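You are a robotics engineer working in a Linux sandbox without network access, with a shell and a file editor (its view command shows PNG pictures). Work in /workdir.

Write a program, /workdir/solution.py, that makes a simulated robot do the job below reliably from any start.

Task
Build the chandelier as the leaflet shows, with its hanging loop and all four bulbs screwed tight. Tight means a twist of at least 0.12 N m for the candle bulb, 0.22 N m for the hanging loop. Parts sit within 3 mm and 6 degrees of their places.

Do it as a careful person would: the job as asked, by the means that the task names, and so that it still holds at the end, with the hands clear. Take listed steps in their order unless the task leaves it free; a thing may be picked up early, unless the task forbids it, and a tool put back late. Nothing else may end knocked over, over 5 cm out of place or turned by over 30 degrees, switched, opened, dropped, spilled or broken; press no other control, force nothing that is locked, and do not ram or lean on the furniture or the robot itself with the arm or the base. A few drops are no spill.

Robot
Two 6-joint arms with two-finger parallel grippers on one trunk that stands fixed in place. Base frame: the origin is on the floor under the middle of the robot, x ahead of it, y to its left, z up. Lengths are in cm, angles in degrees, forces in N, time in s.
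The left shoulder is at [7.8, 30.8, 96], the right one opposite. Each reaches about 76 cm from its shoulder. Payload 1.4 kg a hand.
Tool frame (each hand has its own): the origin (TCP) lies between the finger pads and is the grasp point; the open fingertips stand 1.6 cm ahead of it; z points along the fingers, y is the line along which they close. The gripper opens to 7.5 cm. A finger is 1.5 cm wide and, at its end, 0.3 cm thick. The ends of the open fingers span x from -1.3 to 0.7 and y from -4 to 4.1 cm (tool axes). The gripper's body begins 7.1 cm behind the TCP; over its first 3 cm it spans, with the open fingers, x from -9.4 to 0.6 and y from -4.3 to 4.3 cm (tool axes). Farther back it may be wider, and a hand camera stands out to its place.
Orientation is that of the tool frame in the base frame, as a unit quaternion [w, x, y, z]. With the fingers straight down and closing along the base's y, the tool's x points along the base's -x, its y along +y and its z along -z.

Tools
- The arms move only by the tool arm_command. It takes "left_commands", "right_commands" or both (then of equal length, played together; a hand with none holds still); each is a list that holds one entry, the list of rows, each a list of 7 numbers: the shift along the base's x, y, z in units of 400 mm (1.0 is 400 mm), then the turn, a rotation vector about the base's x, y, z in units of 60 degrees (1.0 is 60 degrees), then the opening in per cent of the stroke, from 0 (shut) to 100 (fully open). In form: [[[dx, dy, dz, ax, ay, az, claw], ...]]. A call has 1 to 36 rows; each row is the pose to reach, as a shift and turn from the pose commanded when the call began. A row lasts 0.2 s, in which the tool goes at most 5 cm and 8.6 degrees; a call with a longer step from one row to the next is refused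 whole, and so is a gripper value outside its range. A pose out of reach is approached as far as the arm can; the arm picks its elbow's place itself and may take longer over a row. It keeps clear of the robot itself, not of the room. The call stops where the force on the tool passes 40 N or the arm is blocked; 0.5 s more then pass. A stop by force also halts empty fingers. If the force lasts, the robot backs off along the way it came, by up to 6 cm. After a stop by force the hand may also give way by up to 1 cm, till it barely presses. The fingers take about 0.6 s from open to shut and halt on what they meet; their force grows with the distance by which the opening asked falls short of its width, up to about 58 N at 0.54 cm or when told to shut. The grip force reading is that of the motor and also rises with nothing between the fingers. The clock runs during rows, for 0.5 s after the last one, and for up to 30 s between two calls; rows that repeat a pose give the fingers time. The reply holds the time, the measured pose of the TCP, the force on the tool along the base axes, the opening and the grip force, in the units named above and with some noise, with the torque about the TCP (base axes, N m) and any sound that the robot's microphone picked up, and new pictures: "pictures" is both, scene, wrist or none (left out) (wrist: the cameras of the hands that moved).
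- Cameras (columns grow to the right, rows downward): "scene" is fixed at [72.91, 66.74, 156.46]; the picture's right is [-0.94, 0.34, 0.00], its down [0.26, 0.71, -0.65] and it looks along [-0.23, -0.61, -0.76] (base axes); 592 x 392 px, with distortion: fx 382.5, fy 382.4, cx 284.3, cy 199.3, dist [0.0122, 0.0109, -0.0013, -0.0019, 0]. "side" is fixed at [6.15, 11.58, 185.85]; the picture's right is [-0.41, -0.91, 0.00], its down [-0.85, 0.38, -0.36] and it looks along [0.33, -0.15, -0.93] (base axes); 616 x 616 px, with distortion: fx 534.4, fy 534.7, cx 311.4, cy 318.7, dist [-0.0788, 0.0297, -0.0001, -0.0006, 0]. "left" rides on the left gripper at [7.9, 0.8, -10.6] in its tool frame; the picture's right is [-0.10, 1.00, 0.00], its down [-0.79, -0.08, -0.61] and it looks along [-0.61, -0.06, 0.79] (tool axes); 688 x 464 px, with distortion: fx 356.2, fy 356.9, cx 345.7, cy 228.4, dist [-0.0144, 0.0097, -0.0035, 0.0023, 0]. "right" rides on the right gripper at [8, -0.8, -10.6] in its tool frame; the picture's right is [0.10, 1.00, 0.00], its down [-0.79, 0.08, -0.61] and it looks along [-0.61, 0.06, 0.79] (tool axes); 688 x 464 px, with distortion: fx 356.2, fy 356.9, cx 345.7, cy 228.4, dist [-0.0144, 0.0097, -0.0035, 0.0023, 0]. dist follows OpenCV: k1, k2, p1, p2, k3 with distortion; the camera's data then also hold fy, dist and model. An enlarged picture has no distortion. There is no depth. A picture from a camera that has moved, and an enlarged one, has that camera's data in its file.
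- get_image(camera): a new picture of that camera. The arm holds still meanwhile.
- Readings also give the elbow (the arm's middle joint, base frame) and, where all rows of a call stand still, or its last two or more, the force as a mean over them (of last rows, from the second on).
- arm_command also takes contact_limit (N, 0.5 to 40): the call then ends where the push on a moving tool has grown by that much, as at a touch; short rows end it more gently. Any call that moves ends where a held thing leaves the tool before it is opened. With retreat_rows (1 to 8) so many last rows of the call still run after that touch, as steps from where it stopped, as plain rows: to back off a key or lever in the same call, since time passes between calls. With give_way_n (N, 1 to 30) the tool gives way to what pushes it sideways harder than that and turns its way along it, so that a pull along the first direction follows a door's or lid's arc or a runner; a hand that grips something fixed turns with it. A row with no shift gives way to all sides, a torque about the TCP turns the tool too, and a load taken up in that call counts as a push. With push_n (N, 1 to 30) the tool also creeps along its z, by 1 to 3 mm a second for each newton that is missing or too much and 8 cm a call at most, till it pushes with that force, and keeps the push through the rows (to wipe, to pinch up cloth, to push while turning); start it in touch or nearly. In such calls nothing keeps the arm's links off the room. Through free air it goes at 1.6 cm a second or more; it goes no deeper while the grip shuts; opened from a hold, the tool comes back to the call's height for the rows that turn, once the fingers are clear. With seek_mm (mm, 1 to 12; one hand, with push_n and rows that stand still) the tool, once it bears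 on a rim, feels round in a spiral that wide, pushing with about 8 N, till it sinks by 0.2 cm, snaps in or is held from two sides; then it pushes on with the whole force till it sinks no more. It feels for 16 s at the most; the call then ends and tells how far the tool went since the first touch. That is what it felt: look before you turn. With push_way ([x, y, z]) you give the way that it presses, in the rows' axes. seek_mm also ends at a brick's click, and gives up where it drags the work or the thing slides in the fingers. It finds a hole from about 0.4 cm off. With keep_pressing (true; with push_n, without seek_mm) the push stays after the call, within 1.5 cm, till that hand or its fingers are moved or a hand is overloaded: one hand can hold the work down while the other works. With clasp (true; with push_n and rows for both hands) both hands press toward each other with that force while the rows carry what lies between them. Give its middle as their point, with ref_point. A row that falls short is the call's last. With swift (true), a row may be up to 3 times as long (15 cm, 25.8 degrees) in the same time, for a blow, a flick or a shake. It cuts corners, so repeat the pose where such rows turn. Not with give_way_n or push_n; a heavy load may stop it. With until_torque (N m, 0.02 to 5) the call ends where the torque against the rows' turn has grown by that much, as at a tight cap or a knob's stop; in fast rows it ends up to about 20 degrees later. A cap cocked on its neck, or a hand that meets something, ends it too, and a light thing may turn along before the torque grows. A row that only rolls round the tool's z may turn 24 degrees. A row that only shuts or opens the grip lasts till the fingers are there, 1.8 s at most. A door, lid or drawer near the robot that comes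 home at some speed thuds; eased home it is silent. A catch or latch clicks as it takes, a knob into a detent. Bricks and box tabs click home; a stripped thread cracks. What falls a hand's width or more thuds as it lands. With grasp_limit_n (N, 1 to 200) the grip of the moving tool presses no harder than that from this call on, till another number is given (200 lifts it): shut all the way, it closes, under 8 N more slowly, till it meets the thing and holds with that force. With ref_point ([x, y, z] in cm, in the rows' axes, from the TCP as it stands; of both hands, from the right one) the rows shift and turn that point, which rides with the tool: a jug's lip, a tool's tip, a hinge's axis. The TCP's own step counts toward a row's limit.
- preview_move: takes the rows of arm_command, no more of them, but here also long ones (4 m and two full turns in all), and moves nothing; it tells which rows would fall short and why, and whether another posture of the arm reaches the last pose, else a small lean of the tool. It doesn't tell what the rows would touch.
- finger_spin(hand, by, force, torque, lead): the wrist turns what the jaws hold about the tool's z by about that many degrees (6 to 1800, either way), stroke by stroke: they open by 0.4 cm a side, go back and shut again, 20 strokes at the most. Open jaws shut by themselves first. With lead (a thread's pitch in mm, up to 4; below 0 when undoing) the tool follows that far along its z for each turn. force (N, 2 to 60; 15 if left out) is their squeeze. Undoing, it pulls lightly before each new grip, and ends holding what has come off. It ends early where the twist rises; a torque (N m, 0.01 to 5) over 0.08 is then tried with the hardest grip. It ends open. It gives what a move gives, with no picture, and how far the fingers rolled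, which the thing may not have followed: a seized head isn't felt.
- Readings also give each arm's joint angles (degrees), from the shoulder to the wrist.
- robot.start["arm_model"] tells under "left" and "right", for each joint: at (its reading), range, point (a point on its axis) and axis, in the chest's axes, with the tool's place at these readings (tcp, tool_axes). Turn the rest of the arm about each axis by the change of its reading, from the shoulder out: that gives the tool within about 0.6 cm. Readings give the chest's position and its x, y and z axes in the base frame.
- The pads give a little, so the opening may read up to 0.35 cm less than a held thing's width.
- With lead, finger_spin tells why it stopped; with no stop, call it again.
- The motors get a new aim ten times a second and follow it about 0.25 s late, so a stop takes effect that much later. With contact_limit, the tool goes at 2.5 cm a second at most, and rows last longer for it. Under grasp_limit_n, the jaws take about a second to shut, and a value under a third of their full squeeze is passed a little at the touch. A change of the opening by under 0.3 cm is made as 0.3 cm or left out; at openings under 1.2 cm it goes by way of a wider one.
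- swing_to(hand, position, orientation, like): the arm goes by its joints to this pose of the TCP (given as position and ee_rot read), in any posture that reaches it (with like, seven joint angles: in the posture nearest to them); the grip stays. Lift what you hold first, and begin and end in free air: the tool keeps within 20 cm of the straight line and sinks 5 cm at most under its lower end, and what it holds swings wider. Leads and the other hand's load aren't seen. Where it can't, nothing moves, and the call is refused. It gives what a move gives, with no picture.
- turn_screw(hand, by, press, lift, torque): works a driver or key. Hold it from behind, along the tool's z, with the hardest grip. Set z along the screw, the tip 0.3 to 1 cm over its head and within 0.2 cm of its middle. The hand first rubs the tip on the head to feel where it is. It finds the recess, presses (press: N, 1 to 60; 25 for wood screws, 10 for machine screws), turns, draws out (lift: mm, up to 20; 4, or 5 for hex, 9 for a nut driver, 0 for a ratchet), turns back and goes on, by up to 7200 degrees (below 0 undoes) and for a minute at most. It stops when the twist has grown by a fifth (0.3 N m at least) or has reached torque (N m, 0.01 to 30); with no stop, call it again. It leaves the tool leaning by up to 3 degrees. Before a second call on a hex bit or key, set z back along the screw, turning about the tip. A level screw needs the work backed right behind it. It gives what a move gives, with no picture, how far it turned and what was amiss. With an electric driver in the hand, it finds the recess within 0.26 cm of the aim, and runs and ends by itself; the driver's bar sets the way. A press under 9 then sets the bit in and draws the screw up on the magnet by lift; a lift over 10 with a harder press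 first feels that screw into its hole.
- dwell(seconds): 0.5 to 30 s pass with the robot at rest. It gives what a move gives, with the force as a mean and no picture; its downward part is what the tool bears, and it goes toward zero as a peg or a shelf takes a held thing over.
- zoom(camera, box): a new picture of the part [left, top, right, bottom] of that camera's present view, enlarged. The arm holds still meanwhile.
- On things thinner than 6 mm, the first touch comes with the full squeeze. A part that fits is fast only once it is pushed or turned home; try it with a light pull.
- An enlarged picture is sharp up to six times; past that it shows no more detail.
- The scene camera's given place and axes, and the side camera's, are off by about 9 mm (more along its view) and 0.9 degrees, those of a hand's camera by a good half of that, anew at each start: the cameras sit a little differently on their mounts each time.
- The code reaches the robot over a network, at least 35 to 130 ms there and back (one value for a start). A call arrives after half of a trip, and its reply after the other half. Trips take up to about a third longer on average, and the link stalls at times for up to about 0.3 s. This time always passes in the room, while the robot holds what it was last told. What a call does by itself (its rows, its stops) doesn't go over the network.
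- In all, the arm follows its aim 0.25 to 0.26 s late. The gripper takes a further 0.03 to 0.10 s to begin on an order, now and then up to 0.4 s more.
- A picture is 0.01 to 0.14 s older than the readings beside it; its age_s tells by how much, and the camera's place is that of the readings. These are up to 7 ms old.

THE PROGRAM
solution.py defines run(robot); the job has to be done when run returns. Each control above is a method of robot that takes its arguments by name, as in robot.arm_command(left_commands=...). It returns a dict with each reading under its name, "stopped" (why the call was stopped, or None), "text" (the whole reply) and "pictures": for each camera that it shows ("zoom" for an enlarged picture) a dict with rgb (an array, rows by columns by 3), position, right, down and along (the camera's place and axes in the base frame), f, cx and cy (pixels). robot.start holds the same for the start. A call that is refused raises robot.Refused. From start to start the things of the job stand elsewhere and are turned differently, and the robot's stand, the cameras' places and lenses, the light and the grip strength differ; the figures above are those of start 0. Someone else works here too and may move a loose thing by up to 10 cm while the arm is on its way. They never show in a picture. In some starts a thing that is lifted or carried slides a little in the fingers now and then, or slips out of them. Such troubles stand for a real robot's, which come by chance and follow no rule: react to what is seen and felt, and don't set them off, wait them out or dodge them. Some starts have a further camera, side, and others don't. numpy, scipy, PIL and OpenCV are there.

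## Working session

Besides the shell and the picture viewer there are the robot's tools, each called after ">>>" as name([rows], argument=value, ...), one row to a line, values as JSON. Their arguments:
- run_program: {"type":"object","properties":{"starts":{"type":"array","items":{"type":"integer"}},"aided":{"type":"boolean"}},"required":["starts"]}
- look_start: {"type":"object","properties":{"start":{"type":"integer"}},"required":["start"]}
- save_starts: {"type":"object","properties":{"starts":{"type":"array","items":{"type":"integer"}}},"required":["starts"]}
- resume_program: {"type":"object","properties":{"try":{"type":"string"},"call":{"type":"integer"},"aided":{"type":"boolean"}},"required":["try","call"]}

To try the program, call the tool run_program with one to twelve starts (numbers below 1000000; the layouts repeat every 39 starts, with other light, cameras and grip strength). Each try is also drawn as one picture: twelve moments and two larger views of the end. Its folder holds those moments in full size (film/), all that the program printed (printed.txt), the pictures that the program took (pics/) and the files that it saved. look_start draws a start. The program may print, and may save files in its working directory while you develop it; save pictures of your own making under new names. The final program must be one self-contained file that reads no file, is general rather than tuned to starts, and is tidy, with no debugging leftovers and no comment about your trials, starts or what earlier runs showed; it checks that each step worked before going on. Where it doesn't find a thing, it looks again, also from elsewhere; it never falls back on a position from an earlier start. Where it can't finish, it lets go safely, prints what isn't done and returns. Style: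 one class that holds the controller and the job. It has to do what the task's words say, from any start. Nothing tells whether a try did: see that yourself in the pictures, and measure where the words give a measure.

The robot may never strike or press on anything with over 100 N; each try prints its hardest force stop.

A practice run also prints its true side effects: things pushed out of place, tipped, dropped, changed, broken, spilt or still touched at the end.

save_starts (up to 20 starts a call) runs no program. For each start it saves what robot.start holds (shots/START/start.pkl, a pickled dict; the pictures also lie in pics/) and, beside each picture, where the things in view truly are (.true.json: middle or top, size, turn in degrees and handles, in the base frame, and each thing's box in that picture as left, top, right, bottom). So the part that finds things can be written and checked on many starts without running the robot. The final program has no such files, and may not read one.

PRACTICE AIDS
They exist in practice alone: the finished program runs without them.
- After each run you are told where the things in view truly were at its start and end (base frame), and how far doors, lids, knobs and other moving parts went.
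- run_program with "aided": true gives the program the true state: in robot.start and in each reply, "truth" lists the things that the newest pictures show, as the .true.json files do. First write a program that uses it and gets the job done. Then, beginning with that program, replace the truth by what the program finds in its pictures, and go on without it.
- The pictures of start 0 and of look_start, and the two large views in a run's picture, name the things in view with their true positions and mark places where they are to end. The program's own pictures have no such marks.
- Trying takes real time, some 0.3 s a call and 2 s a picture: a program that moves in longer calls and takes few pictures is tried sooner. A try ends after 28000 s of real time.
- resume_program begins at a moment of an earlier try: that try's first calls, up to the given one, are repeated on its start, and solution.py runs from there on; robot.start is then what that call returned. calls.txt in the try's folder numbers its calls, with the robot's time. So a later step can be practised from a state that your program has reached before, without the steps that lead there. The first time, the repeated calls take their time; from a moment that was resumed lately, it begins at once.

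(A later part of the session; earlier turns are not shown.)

```bash
cd /workdir; cat src/h_control.py src/e_parts.py
```

```text
# ---------------------------------------------------------------- the job

SURVEY = np.array([(9, 13, 99, 52, 51, 105), (-8, 26, 89, 74, 36, 70), (-23, 29, 73, 77, 51, 99), (-21, 29, 65, 71, 78, 109),
                   (21, 41, 40, 77, 101, 107), (26, 34, 63, 52, 92, -80), (32, -2, 122, 53, 141, -85),
                   (74, 0, 116, 79, 129, -74), (8, -24, 131, 58, 130, -103), (-21, 12, 85, 67, 112, -50)], float)
MARGIN, FLIGHT, HOVER = 2.4, 8.5, 2.0
TIPPING, WRIST_DRAG = 7.0, 0.11
# A sweep into a seat at four moments: the share of the tipping, the way ahead and the depth (cm), and the push (N).
SWEEP = ((1.0, 1.0, 0.0, 0.0), (-0.2, 0.1, 0.05, 0.0), (0.2, 0.3, 0.6, 0.7), (0.3, 1.8, 1.0, 0.0))
NO_FORCE = np.zeros(3)


class Setback(Exception):
    """A step has not worked and has to be planned anew."""


class Builder:
    """Controls the two arms and builds the chandelier with them."""

    def __init__(self, robot):
        self.robot, self.state = robot, dict(robot.start)
        self.random = np.random.default_rng(0)
        self.arms = {hand: Record(errors=ERROR_MEAN.copy(), aimed=self.read(hand), sides=np.zeros(6), play=0.0,
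                                  opening=self.state[hand + "_opening"], item=None, held=None, source=None,
                                  parked=False, clear=0.0, trunk=trunk_for(hand), mounts=[],
                                  lens=view_of(robot.start["pictures"][hand]))
                     for hand in SIDE}
        self.table = Record(near=0.0, right=-56.0, left=56.0, top=TABLE + 14)
        self.things, self.hub, self.site, self.cleared, self.steps = [], None, None, None, leaflet_steps()
        self.setbacks, self.seats_in_doubt = 0, False

    # ------------------------------------------------------------ moving

    def call(self, control, **arguments):
        try:
            reply = getattr(self.robot, control)(**arguments)
        except self.robot.Refused as refusal:
            raise Setback(f"a call was refused: {refusal}") from refusal
        self.state.update({name: value for name, value in reply.items() if name != "pictures"})
        return reply

    def read(self, hand):
        w, x, y, z = self.state[hand + "_ee_rot"]
        return pose(self.state[hand + "_position"], Rotation.from_quat([x, y, z, w]).as_matrix())

    def joints(self, hand):
        return joints_for(hand, self.read(hand))

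    def tool(self, hand):
        return true_tool(hand, self.joints(hand), self.arms[hand].errors, self.arms[hand].play)

    def send(self, hand, tools, **options):
        """Command a list of poses, one a row. Returns why the arm was stopped, if it was."""
        arm = self.arms[hand]
        arm.parked, claw = False, float(np.clip(100 * arm.opening / STROKE, 0, 100))
        for first in range(0, len(tools), 36):
            part = tools[first:first + 36]
            rows = [[*(gap(tool, arm.aimed) / ([40] * 3 + [60] * 3)).tolist(), claw] for tool in part]
            stopped = self.call("arm_command", **{hand + "_commands": [rows]}, **options)["stopped"]
            arm.aimed = self.read(hand) if stopped or "seek_mm" in options else part[-1]
            if arm.item:
                arm.item.frame = self.tool(hand) @ arm.held
            if stopped:
                return stopped
        return None

    def follow(self, hand, path, force=None, stride=4.7, hold=0, **options):
        """Take the joints along a path, in free air or with the held thing's tip exerting a force (N)."""
        arm, path = self.arms[hand], np.array(path)
        start = last = self.joints(hand)
        sides = []
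        for joints in path:
            moving = np.abs(joints - last) > 0.04
            arm.sides, last = np.where(moving, np.sign(joints - last), arm.sides), np.where(moving, joints, last)
            sides.append(arm.sides)
        loads = [(np.zeros(3), NO_FORCE if force is None else force)]
        if arm.item:
            sort = arm.item.kind
            loads = [(carry(arm.held, sort.tip), loads[0][1]), (carry(arm.held, sort.shape.middle), sort.weight * Z)]
        tools = [arm.aimed]
        for tool in links(hand, joint_commands(hand, path, np.array(sides), loads))[3]:
            step = gap(tool, tools[-1])
            count = int(max(length(step[:3]) / stride, length(step[3:]) / 8.3)) + 1
            tools += [nudge(tools[-1], step * (k + 1) / count) for k in range(count)]
        stopped = self.send(hand, tools[1:] + tools[-1:] * hold, **options)
        slews = np.r_[start[0], path[:-2, 0] if not stopped else (), self.joints(hand)[0]]
        for change in np.diff(slews):
            arm.play = float(np.clip(arm.play + change / arm.errors[14], -1, 1))
        if stopped and not options:
            raise Setback(f"the {hand} arm was stopped: {stopped}")
        if force is None:
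            miss = gap(self.read(hand), links(hand, path[-1])[3])
            arm.aimed = nudge(arm.aimed, 0.35 * miss / max(1, length(miss[:3])))
        return stopped

    def readings(self, hand, tools):
        """Joint readings for true tool poses that are passed in this order."""
        arm = self.arms[hand]
        change = readings_for(hand, tools[-1], arm.errors, arm.play)[0] - self.joints(hand)[0]
        path = readings_for(hand, tools, arm.errors, np.sign(change) if abs(change) > 0.1 else arm.play)
        if joint_room(path).min() < min(-1.5, joint_room(self.joints(hand)) - 0.5):
            raise Setback(f"the {hand} arm cannot reach its aim")
        return path

    def glide(self, hand, goal, pace=1.5, **how):
        """Move the tool straight to a pose, by the pace (cm) a row, and ease it in there."""
        start = self.tool(hand)
        step = gap(goal, start)
        count = int(max(length(step[:3]) / pace, length(step[3:]) / 6)) + 1
        shares = np.r_[1:count, count - np.array([0.45, 0.12, 0])] / count
        return self.follow(hand, self.readings(hand, np.array([nudge(start, step * share) for share in shares])), **how)

    def rise(self, hand, height):
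        """Lift the tool straight by the height, or as far as the arm reaches."""
        tools = np.array([raised(self.tool(hand), lift) for lift in np.linspace(height, 0, 12)[:-1]])
        reachable = joint_room(readings_for(hand, tools, self.arms[hand].errors)) > 0
        if reachable.any():
            self.glide(hand, tools[reachable.argmax()])

    def draw_back(self, hand):
        """Rise again to the height from which the hand has come down."""
        height = self.arms[hand].clear - self.tool(hand)[2, 3]
        if height > 0.6:
            self.rise(hand, height)

    def grip(self, hand, opening, squeeze=200):
        self.arms[hand].opening = min(opening, STROKE)
        self.send(hand, [self.arms[hand].aimed], grasp_limit_n=squeeze)
        return self.state[hand + "_opening"]

    def release(self, hand, opening):
        """Take the strain off the arm and open the fingers."""
        with contextlib.suppress(Setback):
            self.follow(hand, [self.joints(hand)], NO_FORCE, 0.6)
        self.grip(hand, opening)

    def travel(self, hand, goal, opening=None):
        """Take an arm round everything to a pose or posture, with the other arm at rest."""
        arm = self.arms[hand]
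        if goal is not PARK:
            self.park(OTHER[hand])
        start = self.joints(hand)
        goal = goal if np.ndim(goal) == 1 else self.readings(hand, goal[None])[0]
        now = self.state[hand + "_opening"]
        opening = arm.opening if opening is None else min(opening, STROKE)
        balls = [hand_balls(now)] + ([hand_balls(opening)[:-len(BODY_BALLS)]] if abs(opening - now) > 0.5 and not arm.item else [])
        if arm.item:
            skin = carry(arm.held, arm.item.shape.skin)
            balls[1:] = [np.c_[skin, np.full(len(skin), 0.2)]]
        balls, obstacles, ends = np.vstack(balls), self.others(arm.item), np.array([start, goal])
        at_ends, places = self.rooms(hand, ends, balls, obstacles), links(hand, ends)[3][:, :3, 3]
        margins = np.r_[FLIGHT, np.full(at_ends.shape[1] - 1, MARGIN)]

        def free(joints, care):
            """The room that is needed grows with the distance from either end, and a load stays over the table."""
            tcp = links(hand, joints)[3][:, :3, 3]
            away = np.linalg.norm(tcp[:, None] - places, axis=2)[..., None]
            needed = np.minimum(at_ends, 0.7 * at_ends) - 0.1 + margins * care ** 2 * away / 20
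            over_table = tcp[:, 0] > min(self.table.near + 5, places[:, 0].min() - 3) if arm.item else True
            return (self.rooms(hand, joints, balls, obstacles) > np.minimum(needed.min(1), care * margins)).all(1) & over_table

        for care in (1.0, 0.7, 0.4):
            way = find_way(hand, start, goal, functools.partial(free, care=care), self.random)
            if way:
                break
        else:
            raise Setback(f"there is no free way for the {hand} arm")
        path = np.vstack([joint_steps(hand, one, other, 1.0) for one, other in zip([start] + way, way)])
        chosen = [0]
        while chosen[-1] < len(path) - 1:
            chosen.append(min(chosen[-1] + int(np.clip(min(chosen[-1] + 2, len(path) - chosen[-1]) / 2, 1, 4)), len(path) - 1))
        arm.opening, arm.clear = opening, 0.0
        self.follow(hand, path[chosen])
        arm.clear = self.tool(hand)[2, 3]

    def park(self, hand):
        if not self.arms[hand].parked:
            self.travel(hand, PARK)
            self.arms[hand].parked = True
# ---------------------------------------------------------------- the kit

TABLE = 74.0
ON_TABLE = (1.0, 1.0, 0.01, 0.02, 0.02, 10.0)
STANDS = (0.6, 0.6, 0.15, 0.3, 0.3, 2.0)
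IN_HAND = (0.3, 0.1, 0.3, 1.5, 6.0, 2.0)
HUB_TOP, STEM_TOP, SLOT_AT = 3.56, 18.4, 3.0
TUBE_AT, TUBE_TOP, TENON_FOOT = 9.6, 12.2, 1.5
RACK_TOP, RACK_PITCH, BLOCK_TOP, BLOCK_HOLE_AT = 0.6, 5.2, 1.9, 3.2
PIN = 1.39
# A thread: the twist (N m) that it needs, its pitch, the turns (degrees) that take it home, and the squeeze (N) for it.
LOOP_THREAD = Record(twist=0.22, pitch=0.18, home=1440, squeeze=40)
BULB_THREAD = Record(twist=0.12, pitch=0.26, home=1080, squeeze=28)
RACK_PLACES = [pose([0, (k - 1.5) * RACK_PITCH, RACK_TOP]) for k in range(4)]
BLOCK_HOLES = [pose(turn(Z * 90 * k) @ (X + Y) * BLOCK_HOLE_AT) for k in range(4)]


def lying(along, height, dip, roll=0.0):
    """The rest of a part on its side: the point along its axis lies at this height and the axis dips toward x."""
    return pose(height * Z, turn(Y * (90 + dip)) @ turn(Z * roll)) @ pose(-along * Z)


def upturned(height):
    return pose(height * Z, turn(X * 180))


def kind(name, count, shape, rests, period=0, grips=(), squeeze=40, weight=0.0, tip=(0, 0, 0), peg=False, fallen=(),
         tone=(0.0, 9.0), yaws=None, wide=0.0):
    """A sort of thing. It looks the same when turned about its z by the period, or by any angle if that is 0.

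    It is found in one of its rests, or in a fallen one after a mishap. A grip is the point on an upright axis
    where the pads meet it, how far ahead of the TCP that lies, and its width there. Squeeze and weight are in N.
    The tip is the middle of the face that meets its seat first: the end of a peg, or else the mouth of a bore.
    The tone bounds its lightness as a share of the table's, and the yaws how it may be turned.
    It is given as wide if it is wider above its grip.
    """
    return Record(name=name, count=count, shape=shape, rests=rests, period=period, grips=grips, squeeze=squeeze,
                  weight=weight, tip=np.array(tip, float), peg=peg, fallen=list(fallen), tone=tone, yaws=yaws,
                  wide=wide, grasps=None)


def hub_shape():
    corners = [(SLOT_AT + 1.03 * a, 0.63 * b, HUB_TOP) for a, b in ((-1, -1), (1, -1), (1, 1), (-1, 1))]
    slot = [line(corners[k - 1], corners[k], Z, 8 if k % 2 else 5) for k in range(4)]
    return union(lathe([(0, 0), (5.17, 0), (5.17, HUB_TOP), (0, HUB_TOP)], [1, 2]),
                 lathe([(0, HUB_TOP), (0.49, HUB_TOP), (0.49, STEM_TOP - 1.2), (0.49, STEM_TOP - 0.6), (0.49, STEM_TOP),
                        (0, STEM_TOP)], []), marks(ring(0.49, STEM_TOP, 20)),
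                 *[marks(*slot, frame=pose(axes=turn(Z * 90 * k))) for k in range(4)])


def arm_shape():
    tube = pose(TUBE_AT * X)
    profile = [(0, 0), (0.88, 0), (0.88, 5.17), (1.35, 5.17), (1.35, 5.57), (0.88, 5.57), (0.88, TUBE_TOP),
               (0.62, TUBE_TOP), (0.62, 10.9), (0, 10.9)]
    return union(lathe(profile, [1, 3, 4, 5, 6, 7], tube), marks(ring(0.88, 10.6), frame=tube),
                 box((-0.95, -0.575, 3.65), (TUBE_AT, 0.575, 4.75)), box((-1.0, -0.57, TENON_FOOT), (1.0, 0.57, 3.65)))


def loop_shape():
    angles = np.radians(np.arange(15, 360, 30))
    return union(lathe([(0.55, 0), (1.36, 0), (1.36, 2.0), (0, 2.0), (0, 1.3), (0.55, 1.3)], [0, 1, 2]),
                 lathe(np.c_[1.68 + 0.37 * np.cos(angles), 0.37 * np.sin(angles)], [], pose(3.58 * Z, turn(X * 90))))


def block_shape():
    hole = ring(0.67, BLOCK_TOP)
    hole[:, 6:9] = Z
    return union(box((-5.5, -5.5, 0), (5.5, 5.5, BLOCK_TOP)), *[marks(hole, frame=place) for place in BLOCK_HOLES])


def rack_shape():
    pockets = [hull(list(itertools.product((-1.8, 1.8), (y - 1.4, y + 1.4), (0, 3.0))))
               for y in (np.arange(4) - 1.5) * RACK_PITCH]
    return union(box((-2.5, -10.3, 0), (10.8, 10.3, RACK_TOP)), *pockets)


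def round_shape(profile, creases):
    return union(lathe(profile, creases))


STANDING = [np.eye(4)]
HUB = kind("hub", 1, hub_shape(), STANDING, 90, [((0, 0, z), 0.0, 0.98) for z in (13.5, 16.0, 9.0)], 200)
ARM = kind("arm", 4, arm_shape(), [pose(RACK_TOP * Z - 5 * X)], 360,
           [((TUBE_AT, 0, 10.2), 0.0, 1.76), ((TUBE_AT, 0, 11.0), 0.3, 1.76)], 200, 1.3, TENON_FOOT * Z, True,
           [lying(5.4, 1.1, 0.0, roll) for roll in (90, -90)])
COVER = kind("hub cover", 1,
             round_shape([(0.57, 0), (4.39, 0), (4.39, 0.39), (1.6, 1.3), (1.6, 3.0), (0.57, 3.0)], [1, 2, 3, 4, 5]),
             STANDING, 0, [((0, 0, 2.4), 0.7, 3.2)], weight=1.0)
COLUMN = kind("oak column", 1,
              round_shape([(0.57, 0), (1.21, 0), (1.74, 1.46), (2.0, 2.92), (1.61, 5.36), (1.2, 7.8), (0.57, 7.8)],
                          [0, 1, 5, 6]),
              STANDING, 0, [((0, 0, 2.92), 0.2, 4.0)], weight=0.4, fallen=[lying(2.92, 2.0, 9.0)])
COLLAR = kind("brass collar", 1, round_shape([(0.57, 0), (1.8, 0), (1.8, 1.09), (0.9, 1.6), (0.57, 1.6)], [0, 1, 2, 4]),
              STANDING, 0, [((0, 0, 0.9), 0.9, 3.6), ((0, 0, 1.1), 1.0, 3.6)], weight=0.4)
LOOP = kind("hanging loop", 1, loop_shape(), [lying(2.5, 1.11, 15.7, 90.0)], 180, [((0, 0, 0.85), 0.5, 2.72)],
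            weight=0.4, fallen=STANDING, tone=(0.0, 0.58), wide=4.1)
CUP = kind("candle cup", 4,
           round_shape([(0.97, 0), (2.32, 0), (2.65, 0.75), (2.65, 1.7), (2.34, 1.7), (2.34, 1.2), (0.97, 1.2)],
                       [0, 1, 3, 4, 5, 6]),
           STANDING, 0, [((0, 0, 1.3), 0.7, 5.3)], weight=0.4)
SLEEVE = kind("candle sleeve", 4, round_shape([(0.97, 0), (1.25, 0), (1.25, 5.2), (0.97, 5.2)], [0, 1, 2, 3]),
              STANDING, 0, [((0, 0, 3.0), 0.0, 2.5)], 20, 0.1, fallen=[lying(2.6, 1.25, 0.0)])
BULB = kind("candle bulb", 4,
            union(lathe([(0, 0), (0.5, 0), (0.5, PIN), (0.9, PIN), (1.455, 2.78), (1.67, 4.0), (1.62, 5.2), (1.31, 6.5),
                         (0.77, 8.0), (0.15, 9.1), (0, 9.1)], [1, 2, 3]), marks(blunt_ring(0.15, 9.1, 36))),
            [lying(4.5, 1.64, 2.6)], 0, [((0, 0, 4.4), 0.4, 3.34), ((0, 0, 4.4), 0.9, 3.34)], 42, 0.25, peg=True,
            tone=(0.7, 9.0))
BLOCK = kind("bulb block", 1, block_shape(), STANDING, 90)
RACK = kind("rack", 1, rack_shape(), STANDING, 360)
FULL_RACK = kind("rack of arms", 1, union(RACK.shape, *[moved(ARM.shape, place) for place in RACK_PLACES]),
                 [pose(-5 * X)], 360)
LEAFLET = kind("leaflet", 1, union(box((0, -21.1, 0), (0.3, 21.1, 31.4), 1.5)), [pose(0.2 * Z, turn(Y * 30))], 360,
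               yaws=(-16, 16))
AT_START = (HUB, FULL_RACK, COVER, COLUMN, COLLAR, LOOP, CUP, SLEEVE, BULB, BLOCK)


def seat(sort, base, frame, mouth, drops=(), thread=None):
    """A part's place in the frame of its base, which is the hub or the part on another seat.

    The part first meets the base when it is higher by the mouth. It is let go at one of the drops above its place,
    or where its thread begins."""
    return Record(kind=sort, base=base, frame=frame, mouth=mouth, drops=drops or (mouth - 0.5,), thread=thread,
                  part=None, effort=0.0, tries=0, turned=0.0, done=False, seen=False)


def leaflet_steps():
    """The seats in the leaflet's order, step by step."""
    def on_stem(sort, height, *more):
        return [seat(sort, None, pose(height * Z), STEM_TOP - height, *more)]

    def on_tubes(sort, height, *more):
        return [seat(sort, arm, pose([TUBE_AT, 0, height]), TUBE_TOP - height, *more) for arm in arms]

    arms = [seat(ARM, None, pose(axes=turn(Z * 90 * k)) @ pose(SLOT_AT * X), HUB_TOP - TENON_FOOT, (0.0,)) for k in range(4)]
    return [arms, on_stem(COVER, 4.75, (0.8, 2.6, 4.4)), on_stem(COLUMN, 7.75, (0.5, 2.2)), on_stem(COLLAR, 15.55, (0.4,)),
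            on_stem(LOOP, 17.15, (), LOOP_THREAD), on_tubes(CUP, 5.57, (0.5, 1.8)), on_tubes(SLEEVE, 6.77, (0.5, 1.8)),
            on_tubes(BULB, TUBE_TOP - 1.36, (), BULB_THREAD)]


def thing(sort, frame, holder=None):
    """A thing of a kind: loose, standing in a holder, or on a seat of the chandelier."""
    return Record(kind=sort, shape=sort.shape, frame=frame, holder=holder, seat=None, rating=0.0, sightings=0.0)


def middle_of(item):
    return carry(item.frame, item.shape.middle)


def overlap(one, other):
    """How deep two things lie in each other; below zero, about how far they are apart."""
    apart = length(middle_of(one) - middle_of(other))
    if apart > one.shape.radius + other.shape.radius + FIELD_REACH or one.holder is other or other.holder is one:
        return -FIELD_REACH
    room = [distance_to(b.shape, carry(inverse(b.frame) @ a.frame, np.vstack([a.shape.skin, a.shape.middle]))).min()
            for a, b in ((one, other), (other, one))]
    return -min(*room, apart - 2.0)


def is_upright(frame):
    return abs(frame[2, 2]) > 0.95


def is_round(sort, frame):
    """Whether turning the thing about the vertical changes nothing."""
    return not sort.period and is_upright(frame)


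# ---------------------------------------------------------------- the hands

MOUNT = {"left": pose([7.952, 0.755, -10.654], turn([-28.4, -31.38, 91.76])),
         "right": pose([7.961, -0.774, -10.623], turn([-30.57, -27.7, 81.11]))}


def hand_shape(opening):
    """What the hand hides from its own camera."""
    finger = np.array([(-0.8, 0, 1.7), (0.9, 0, 1.7), (0.9, 0.7, 1.7), (-0.8, 0.7, 1.7), (0.9, 0, -7), (0.9, 3.3, -7),
                       (-9.5, 0, -5.3), (-9.5, 3, -5.3), (0.9, 1.2, -1.3)]) + (opening / 2 - 0.15) * Y
    return union(hull(finger), hull(finger * (1, -1, 1)), hull(list(itertools.product((-9.6, 0.8), (-7, 7), (-6.3, -12)))))
```

```bash
cd /workdir; cat src/i_look.py; cat dev/exp1.py; ls runs/033_start104 | head -50
```

```text
    # ------------------------------------------------------------ looking

    def look(self, hand, at=None, half=5.0):
        """A view by a hand's camera: the whole picture, or an enlarged one that spans half (cm) round a point."""
        arm = self.arms[hand]
        if at is None:
            picture = self.call("get_image", camera=hand)["pictures"][hand]
        else:
            lens = arm.lens
            lens.frame = camera_pose(hand, self.joints(hand), arm.errors, arm.play)
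            pixel, depth = project(lens, at)
            span = lens.size * min(half * lens.f / depth / lens.size[1], 0.5)
            pixel = np.clip(pixel, span, lens.size - span)
            picture = self.call("zoom", camera=hand, box=[round(v) for v in np.r_[pixel - span, pixel + span]])["pictures"]["zoom"]
        view = view_of(picture)
        view.hand, view.play, view.opening = hand, arm.play, self.state[hand + "_opening"]
        arm.mounts.append(gap(inverse(self.read(hand)) @ view.frame, MOUNT[hand]))
        view.joints = joints_for(hand, view.frame @ inverse(nudge(MOUNT[hand], np.mean(arm.mounts, 0))))
        view.mount = nudge(MOUNT[hand], arm.errors[15:])
        view.frame = camera_pose(hand, view.joints, arm.errors, arm.play)
        block_view(view, self.things)
        return view

    def look_at(self, point, distance=30.0, hands=SIDE):
        """Take a camera to some place from which it sees a point from about this distance, and look."""
        choices = []
        for hand in hands:
            axes = aim(self.random.uniform(-180, 180, 300), self.random.uniform(-25, 55, 300))
            rays = axes @ unit([-0.31, 0, 0.95]) * distance * self.random.uniform(0.8, 1.3, (300, 1))
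            tools = poses(point - rays - axes @ MOUNT[hand][:3, 3], axes)
            costs = self.stand_costs(hand, tools, [0], self.arms[hand].opening, self.things, 2.0)
            costs += 6 * np.abs(unit(rays)[:, 2] + 0.88) + self.random.uniform(0, 1, 300) + self.arms[hand].parked
            choices.append((costs.min(), hand, tools[costs.argmin()]))
        cost, hand, tool = min(choices, key=lambda choice: choice[0])
        if np.isinf(cost):
            return None
        self.travel(hand, tool)
        return self.look(hand)

    def missing(self, sorts=AT_START):
        """The kinds of which not all are known."""
        return [sort for sort in sorts if sum(item.kind is sort for item in self.things) < sort.count]

    def search(self, views, sorts, least, centres=None, fallen=False):
        """Add the missing things of these kinds that the views show."""
        wanted = [(sort, rest) for sort in self.missing(sorts) for rest in sort.rests + sort.fallen * fallen]
        if centres is None:
            centres = list(itertools.product(np.arange(22, 80, TILE), np.arange(-64, 70, TILE)))
        for item in discover(views, self.things, wanted, centres, least) if wanted else ():
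            if self.missing([item.kind]) and not self.off_table(item):
                self.things.append(item)

    def off_table(self, item):
        """Whether a thing lies past the table's edges, once these are known."""
        x, y, _ = middle_of(item)
        return self.table.top == TABLE and (x < self.table.near - 1 or not self.table.right + 2 < y < self.table.left - 2)

    def weed(self, views):
        """Forget the things that the views do not bear out, and those that lie in a likelier one."""
        rate(views, self.things)
        kept = []
        for item in sorted(self.things, key=lambda item: -item.rating):
            if item.rating > 0.33 and not self.off_table(item) and all(overlap(item, other) < 0.8 for other in kept):
                kept.append(item)
        self.things = kept

    def comb(self, sorts, near, fallen=False):
        """Look all over the table, beginning near a point, till no thing of these kinds is missing."""
        xs = np.arange(self.table.near + 9, 75, 18)
        spots = [np.array([x, y, TABLE]) for x in xs for y in np.linspace(self.table.right + 10, self.table.left - 10, 6)]
        views = []
        for spot in [np.r_[near[:2], TABLE]] * 2 + sorted(spots, key=lambda spot: length(spot - near)):
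            view = self.look_at(spot) if self.missing(sorts) else None
            if view:
                views = views[-1:] + [view]
                self.search([view], sorts, 0.48, fallen=fallen)
                self.search(views, sorts, 0.4, [spot], fallen)
        return not self.missing(sorts)

    def survey(self):
        """Look over the table with both hands: this finds the things and tells the errors of the arms."""
        views, errors = [], {hand: arm.errors for hand, arm in self.arms.items()}
        covariance = {hand: np.diag(ERROR_SPREAD ** 2) for hand in SIDE}
        for hand, posture in itertools.product(SIDE, SURVEY):
            self.travel(hand, posture, 0.0)
            view = self.look(hand)
            slopes = camera_slopes(view, errors[hand])[1]
            register(view, self.things, slopes @ covariance[hand] @ slopes.T + np.diag((3 * SLACK) ** 2))
            views.append(view)
            for stage in range(2):
                trace(view, self.things, 7)
                covariance = adjust(views, self.things, errors)
                self.weed(views)
                if not stage:
                    self.search([view], AT_START, 0.48)
            view.maps.clear()
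            self.arms[hand].errors = errors[hand]
        for play in (5, 0):
            for view in views:
                trace(view, self.things, play)
            adjust(views, self.things, errors)
            for item in self.things if play else ():
                polish(views_of(views, item), item)
        for hand in SIDE:
            self.arms[hand].errors = errors[hand]
        self.table = table_bounds(views)
        self.weed(views)
        self.search(views, AT_START, 0.36)
        self.things += find_leaflet(views, self.things)
        self.comb(AT_START, np.array([40.0, 0.0, TABLE]))
        for full in [item for item in self.things if item.kind is FULL_RACK]:
            rack = thing(RACK, full.frame)
            self.things = [item for item in self.things if item is not full] + [rack]
            self.things += [thing(ARM, rack.frame @ place, rack) for place in RACK_PLACES]
        self.hub = next((item for item in self.things if item.kind is HUB), None)
        return True

    def forget(self, item):
        self.things = [other for other in self.things if other is not item]

    def sight_loose(self, view, item):
        """Bring a loose thing's place up to date from a view. Returns whether it is there; if not, it is looked for."""
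        before = item.frame
        share = outline(view, item.shape, before, item).share
        polish([view], item, (1.0, 1.0, 0.1, 0.3, 0.3, 10.0), play=1.0)
        if item.rating > 0.4 and item.sightings > min(0.25, 0.6 * share):
            return True
        item.frame = before
        if item.seat:
            self.seats_in_doubt = True
            return False
        if item.holder and self.find_again(item.holder) and length(gap(item.frame, before)[:3]) > 0.7:
            return False
        self.forget(item)
        centres = [middle_of(item)[:2] + TILE * np.array(tile) for tile in itertools.product((-0.5, 0.5), repeat=2)]
        self.search([view], [item.kind], 0.42, centres, True)
        self.comb([item.kind], middle_of(item), True)
        return False

    def sight_held(self, hand, views):
        """Measure in some views how the hand holds its thing. Returns whether they show it."""
        arm, sort = self.arms[hand], self.arms[hand].item.kind
        grip = np.array(sort.grips[0][0], float)
        pivot = carry(arm.held, grip)
        inner = [Record(**{**vars(view), "frame": view.mount}) for view in views]
        for view in inner:
            block_view(view, [])
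        rolls = np.outer((0, -5, 5) if sort is BULB else (0,), np.cross(Y, arm.held[:3, 2]))
        slips = [pose(grip - slide * Z, turn(Z * spin)) @ pose(-grip)
                 for slide in (0.0, 0.8) for spin in ((0, -9, 9) if sort.period else (0,))]
        usual = max(rating_of(inner, sort.shape, arm.held)[1], 0.1)

        def fits(angles, slips, play):
            for angle, roll, slip in itertools.product(angles, rolls, slips):
                start = pose(pivot, turn(Y * angle + roll)) @ pose(-pivot) @ arm.held @ slip
                held, rating, share = best_fit(inner, sort.shape, [start], IN_HAND, pivot=grip, play=play)
                yield Record(held=held, rating=rating, worth=rating * min(share / usual, 0.9) ** 0.7 - 0.04 * (play > 1))

        best = max(fits((0, -6, 6), slips[:1], 0.6), key=lambda found: found.worth)
        for angles, enough in ((range(-18, 19, 6), 0.58 if sort is ARM else 0.42), ((-40, -32, -25, 25, 32, 40), 0.33)):
            if best.rating < enough:
                best = max(best, *fits(angles, slips, 1.2), key=lambda found: found.worth)
        if best.rating > 0.3:
            arm.held, arm.item.frame = best.held, self.tool(hand) @ best.held
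        return best.rating > 0.3

    def group(self, base=None):
        """A holder or an arm with all that is on it; for the hub, the whole chandelier."""
        base = base or self.hub
        return [base] + [item for item in self.things
                         if item.holder is base or item.seat and (base is self.hub or self.base_of(item.seat) is base)]

    def base_of(self, place):
        return place.base.part if place.base else self.hub

    def shape_of(self, base, views):
        """The shape of a base's whole group. The views are told that only the other things hide it."""
        group = self.group(base)
        for view in views:
            block_view(view, [item for item in self.things if not any(item is member for member in group)])
        return union(*[moved(item.shape, inverse(base.frame) @ item.frame) for item in group])

    def sight_base(self, views, base, point, starts=(), play=0.8):
        """Measure in some views where the hub, an arm or a holder stands, most closely near a point.

        It is sought from the starts, if any, or else where it stood. Returns its pose as these views have it,
        or None if they show that it is not there."""
        group, whole, frame = self.group(base), self.shape_of(base, views), base.frame
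        back, drawn = inverse(frame), outline(views[0], whole, frame)
        pivot = carry(back, point)
        if starts or len(drawn.pixels) > 30:
            fits = [best_fit(views, whole, starts or [frame], STANDS, COARSE[2:] + FINE[3:], pivot=pivot, play=some)
                    for some in ((play,) if drawn.share > 0.4 or starts else (play, 0.0))]
            frame, rating, _ = max(fits, key=lambda result: result[1])
            sure = 0.34 - 0.005 * len(group)
            if rating < (sure if drawn.share > 0.5 or starts else 0.14):
                return None
            level = pose(np.r_[carry(frame, pivot)[:2], point[2]], turn(Z * heading(frame[:3, 0]))) @ pose(-pivot)
            for item in group if rating > sure and (starts or drawn.share > 0.12) else ():
                item.frame = level @ back @ item.frame
        for view in views:
            block_view(view, self.things)
        return fit(views, base.shape, frame, (0.06, 0.06, 0.04, 0.05, 0.05, 0.3), FINE[3:], base, pivot)

    def find_again(self, base):
        """Look for the hub or a holder, first where it stood and then all round. Returns the view that shows it, if any."""
        point, angles = np.r_[middle_of(base)[:2], TABLE], np.arange(-45, 45, 5)
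        for distance in (34, 34, 40, 46):
            view = self.look_at(point + 4 * Z, distance)
            if view:
                turned = [spun(base.frame, point, angle) for angle in angles]
                if self.sight_base([view], base, point, turned, 3.0) is not None:
                    return view
                whole = self.shape_of(base, [view])
                places = likeliest([(view, *open_field(view))], whole, turned, floor_grid(13))
                shifts = [carry(frame @ inverse(base.frame), point) - point for frame, _ in places]
                if self.sight_base([view], base, point, [pose(shift) @ frame for shift in shifts for frame in turned]) is not None:
                    return view
        return None

    def find_chandelier(self):
        """Look for the chandelier where it has got to, and then for each of its arms."""
        view = self.find_again(self.hub)
        if not view:
            raise Setback("the chandelier is not where it stood")
        for place in (place for place in self.steps[0] if place.part):
            self.sight_base([view], place.part, middle_of(place.part))

    def find_seats(self):
        """Forget how the arms were seen to sit in the hub, and look for the chandelier anew."""
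        for place in (place for place in self.steps[0] if place.part):
            change = self.seat_pose(place) @ inverse(place.part.frame)
            for item in self.group(place.part):
                item.frame = change @ item.frame
        self.find_chandelier()
        self.seats_in_doubt = False

    def height_of(self, view, item):
        """How far above its seat a view shows a part; None if it does not show it there."""
        place, base = item.seat, self.base_of(item.seat)
        item.seat = None
        frame = self.sight_base([view], base, middle_of(item))
        item.seat = place
        if frame is None:
            return None
        seated = pose((frame @ place.frame)[:3, 3], item.frame[:3, :3])
        starts = [raised(seated, lift) for lift in np.arange(0, min(place.mouth, 5.0), 0.5)]
        spread = (0.06, 0.06, 0.5, 1.0, 1.0, 2.0 if place.kind is ARM else 15.0)
        found, rating, share = best_fit([view], item.shape, starts, spread, FINE, item, pivot=np.zeros(3))
        if rating < 0.45 and place.kind is LOOP:
            starts = [spun(start, start[:3, 3], yaw) for start in starts for yaw in range(0, 180, 20)]
            found, rating, share = best_fit([view], item.shape, starts, spread, FINE, item, pivot=np.zeros(3))
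        if rating < 0.3 or share < 0.15:
            return None
        axes = turn(Z * heading(found[:3, 0]))
        item.frame = pose(self.seat_pose(place)[:3, 3] + found[:3, 3] - seated[:3, 3], axes)
        return found[2, 3] - seated[2, 3]

    def inspect(self, item, expected=0.0):
        """How far above its seat a part is. Unless the first look shows what is expected, more are taken."""
        heights = []
        for attempt in range(4):
            hand = min(SIDE, key=lambda hand: self.arms[hand].parked)
            view = self.look_at(middle_of(item), 24) if attempt else self.look(hand)
            height = self.height_of(view, item) if view else None
            heights += [] if height is None else [height]
            if len(heights) > 1 or heights and abs(heights[0] - expected) < 0.2:
                return min(heights, key=lambda height: abs(height - expected))
            if attempt == 1 and not heights:
                self.find_seats()
        return heights[0] if heights else None
def scene_shot(b,point,tag):
    for cam in ('scene',):
        v=view_of(b.robot.start['pictures'][cam]);px,d=project(v,point);sp=v.size*(7.5*v.f/d/v.size[1]);px=np.clip(px,sp,v.size-sp)
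        r=b.call('zoom',camera=cam,box=[round(x) for x in np.r_[px-sp,px+sp]]);cv2.imwrite(f'x{b.n:04d}_{tag}.jpg',r['pictures']['zoom']['rgb'][:,:,::-1])
def lean_now(b,hand,tag):
    arm=b.arms[hand];keep=arm.held;v=b.look(hand,middle_of(arm.item),6.0);ok=b.sight_held(hand,[v])
    b.log('X',tag,'lean seen',np.degrees(np.arcsin((b.tool(hand)@arm.held)[:2,2])),'assumed',np.degrees(np.arcsin((b.tool(hand)@keep)[:2,2])),ok)
    cv2.imwrite(f'w{b.n:04d}_{tag}.jpg',overlay(v,[arm.item]));arm.held=keep;arm.item.frame=b.tool(hand)@keep
def trial(b,variant):
    places=[p for p in b.steps[7] if p.base.part and not p.part]
    plan=b.choose(b.loose(BULB),places);hand,place,item=plan.hand,plan.seat,plan.item
    b.take(plan);b.travel(hand,raised(b.seat_pose(place)@pose(axes=turn(Z*plan.yaw))@plan.grasp,place.mouth+HOVER))
    for attempt in range(3):
        frame=b.feel_socket(hand,place,attempt)
        if frame is not None: break
        b.draw_back(hand)
    else: raise Setback('not in')
    mouth=raised(frame,place.mouth);way=unit(np.cross(b.tool(hand)[:3,1],Z));way*=np.copysign(1,way@b.tool(hand)[:3,:3]@(0.3,0,1))
    def rel(tag): b.log('X',variant,tag,'tip',(carry(item.frame,BULB.tip)-mouth[:3,3])@np.c_[way,np.cross(Z,way),Z],'lean',round(float(np.degrees(np.arcsin(item.frame[:3,2]@way))),1),np.array(b.state[hand+'_force']).round(0),np.array(b.state[hand+'_torque']))
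    def go(goal,force,tag,pace=0.1):
        try: b.glide(hand,goal,pace,force=force)
        except Setback as e: b.log('X stop',tag)
        rel(tag)
    def pull(tag):
        here=b.tool(hand);go(raised(here,0.5),1.0*Z,'pull '+tag);go(raised(here,-0.15),-1.0*Z,'down')
    def twist(angle):
        here=b.tool(hand);go(raised(spun(here,middle_of(item),-angle),-0.15),-1.2*Z,f'twist{angle}',0.1)
    rel('in');lean_now(b,hand,'in');scene_shot(b,mouth[:3,3]+3*Z,'in')
    if variant==0: pull('plain');twist(30);pull('turned')
    if variant==1: twist(12);pull('turned');twist(25);pull('turned')
    if variant in (2,3):
        here=b.tool(hand);s=1 if variant==2 else -1
        go(pose(s*0.7*way-0.1*Z)@here,s*1.0*way-1.0*Z,'push');lean_now(b,hand,'push');scene_shot(b,mouth[:3,3]+3*Z,'push')
        go(pose(s*1.4*way-0.1*Z)@here,s*1.0*way-1.0*Z,'push2');lean_now(b,hand,'push2');scene_shot(b,mouth[:3,3]+3*Z,'push2')
        go(raised(here,-0.1),-1.0*Z,'back');lean_now(b,hand,'back')
    if variant in (4,5):
        here=b.tool(hand);lean=6 if variant==4 else 10
        go(b.tipped(hand,item.frame,lean*way,-0.15*Z),-1.0*Z,'leant');lean_now(b,hand,'leant');scene_shot(b,mouth[:3,3]+3*Z,'leant')
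    b.follow(hand,[b.joints(hand)],-0.5*Z,0.3);b.let_go(hand)
    item.frame=raised(b.seat_pose(place),plan.drop);item.seat,place.part=place,item
    b.log('X',variant,'released',b.height_of(b.look(hand),item));scene_shot(b,mouth[:3,3]+3*Z,'out')
def build(b):
    b.persist(b.survey,3)
    b.persist(lambda:(b.mount(b.steps[0]),sum(p.done for p in b.steps[0])>=3)[1],30)
    k=int(os.getcwd().split('start')[-1]) if 'start' in os.getcwd() else int(abs(b.state['t'])*7)
    for j in range(3):
        try: b.recover();trial(b,(k//39+k+2*j+(j>1))%6)
        except Setback as e: b.log('X setback',e)
Dev.build=build
calls.txt
film
film.png
log.txt
pics
printed.txt
replies.pkl
solution.py
state_0000_survey.pkl
state_0042_make_room.pkl
state_0042_mount.pkl
state_0055_make_room.pkl
state_0055_mount.pkl
state_0068_make_room.pkl
state_0068_mount.pkl
state_0092_mount.pkl
state_0116_mount.pkl
state_end.pkl
v0044_sight_loose.jpg
v0055_sight_loose.jpg
v0058_sight_loose.jpg
v0070_sight_loose.jpg
v0077_aim_at.jpg
v0080_aim_at.jpg
v0092_height_of.jpg
v0094_sight_loose.jpg
v0101_aim_at.jpg
v0104_aim_at.jpg
v0116_height_of.jpg
v0118_sight_loose.jpg
v0125_aim_at.jpg
v0128_aim_at.jpg
v0136_height_of.jpg
v0139_sight_loose.jpg
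v0148_aim_at.jpg
v0166_height_of.jpg
v0169_sight_loose.jpg
v0178_aim_at.jpg
v0193_height_of.jpg
v0196_sight_loose.jpg
v0204_aim_at.jpg
v0227_height_of.jpg
w0158_in.jpg
w0161_leant.jpg
w0184_in.jpg
w0214_in.jpg
w0217_push.jpg
w0220_push2.jpg
w0223_back.jpg
x0159_in.jpg
```

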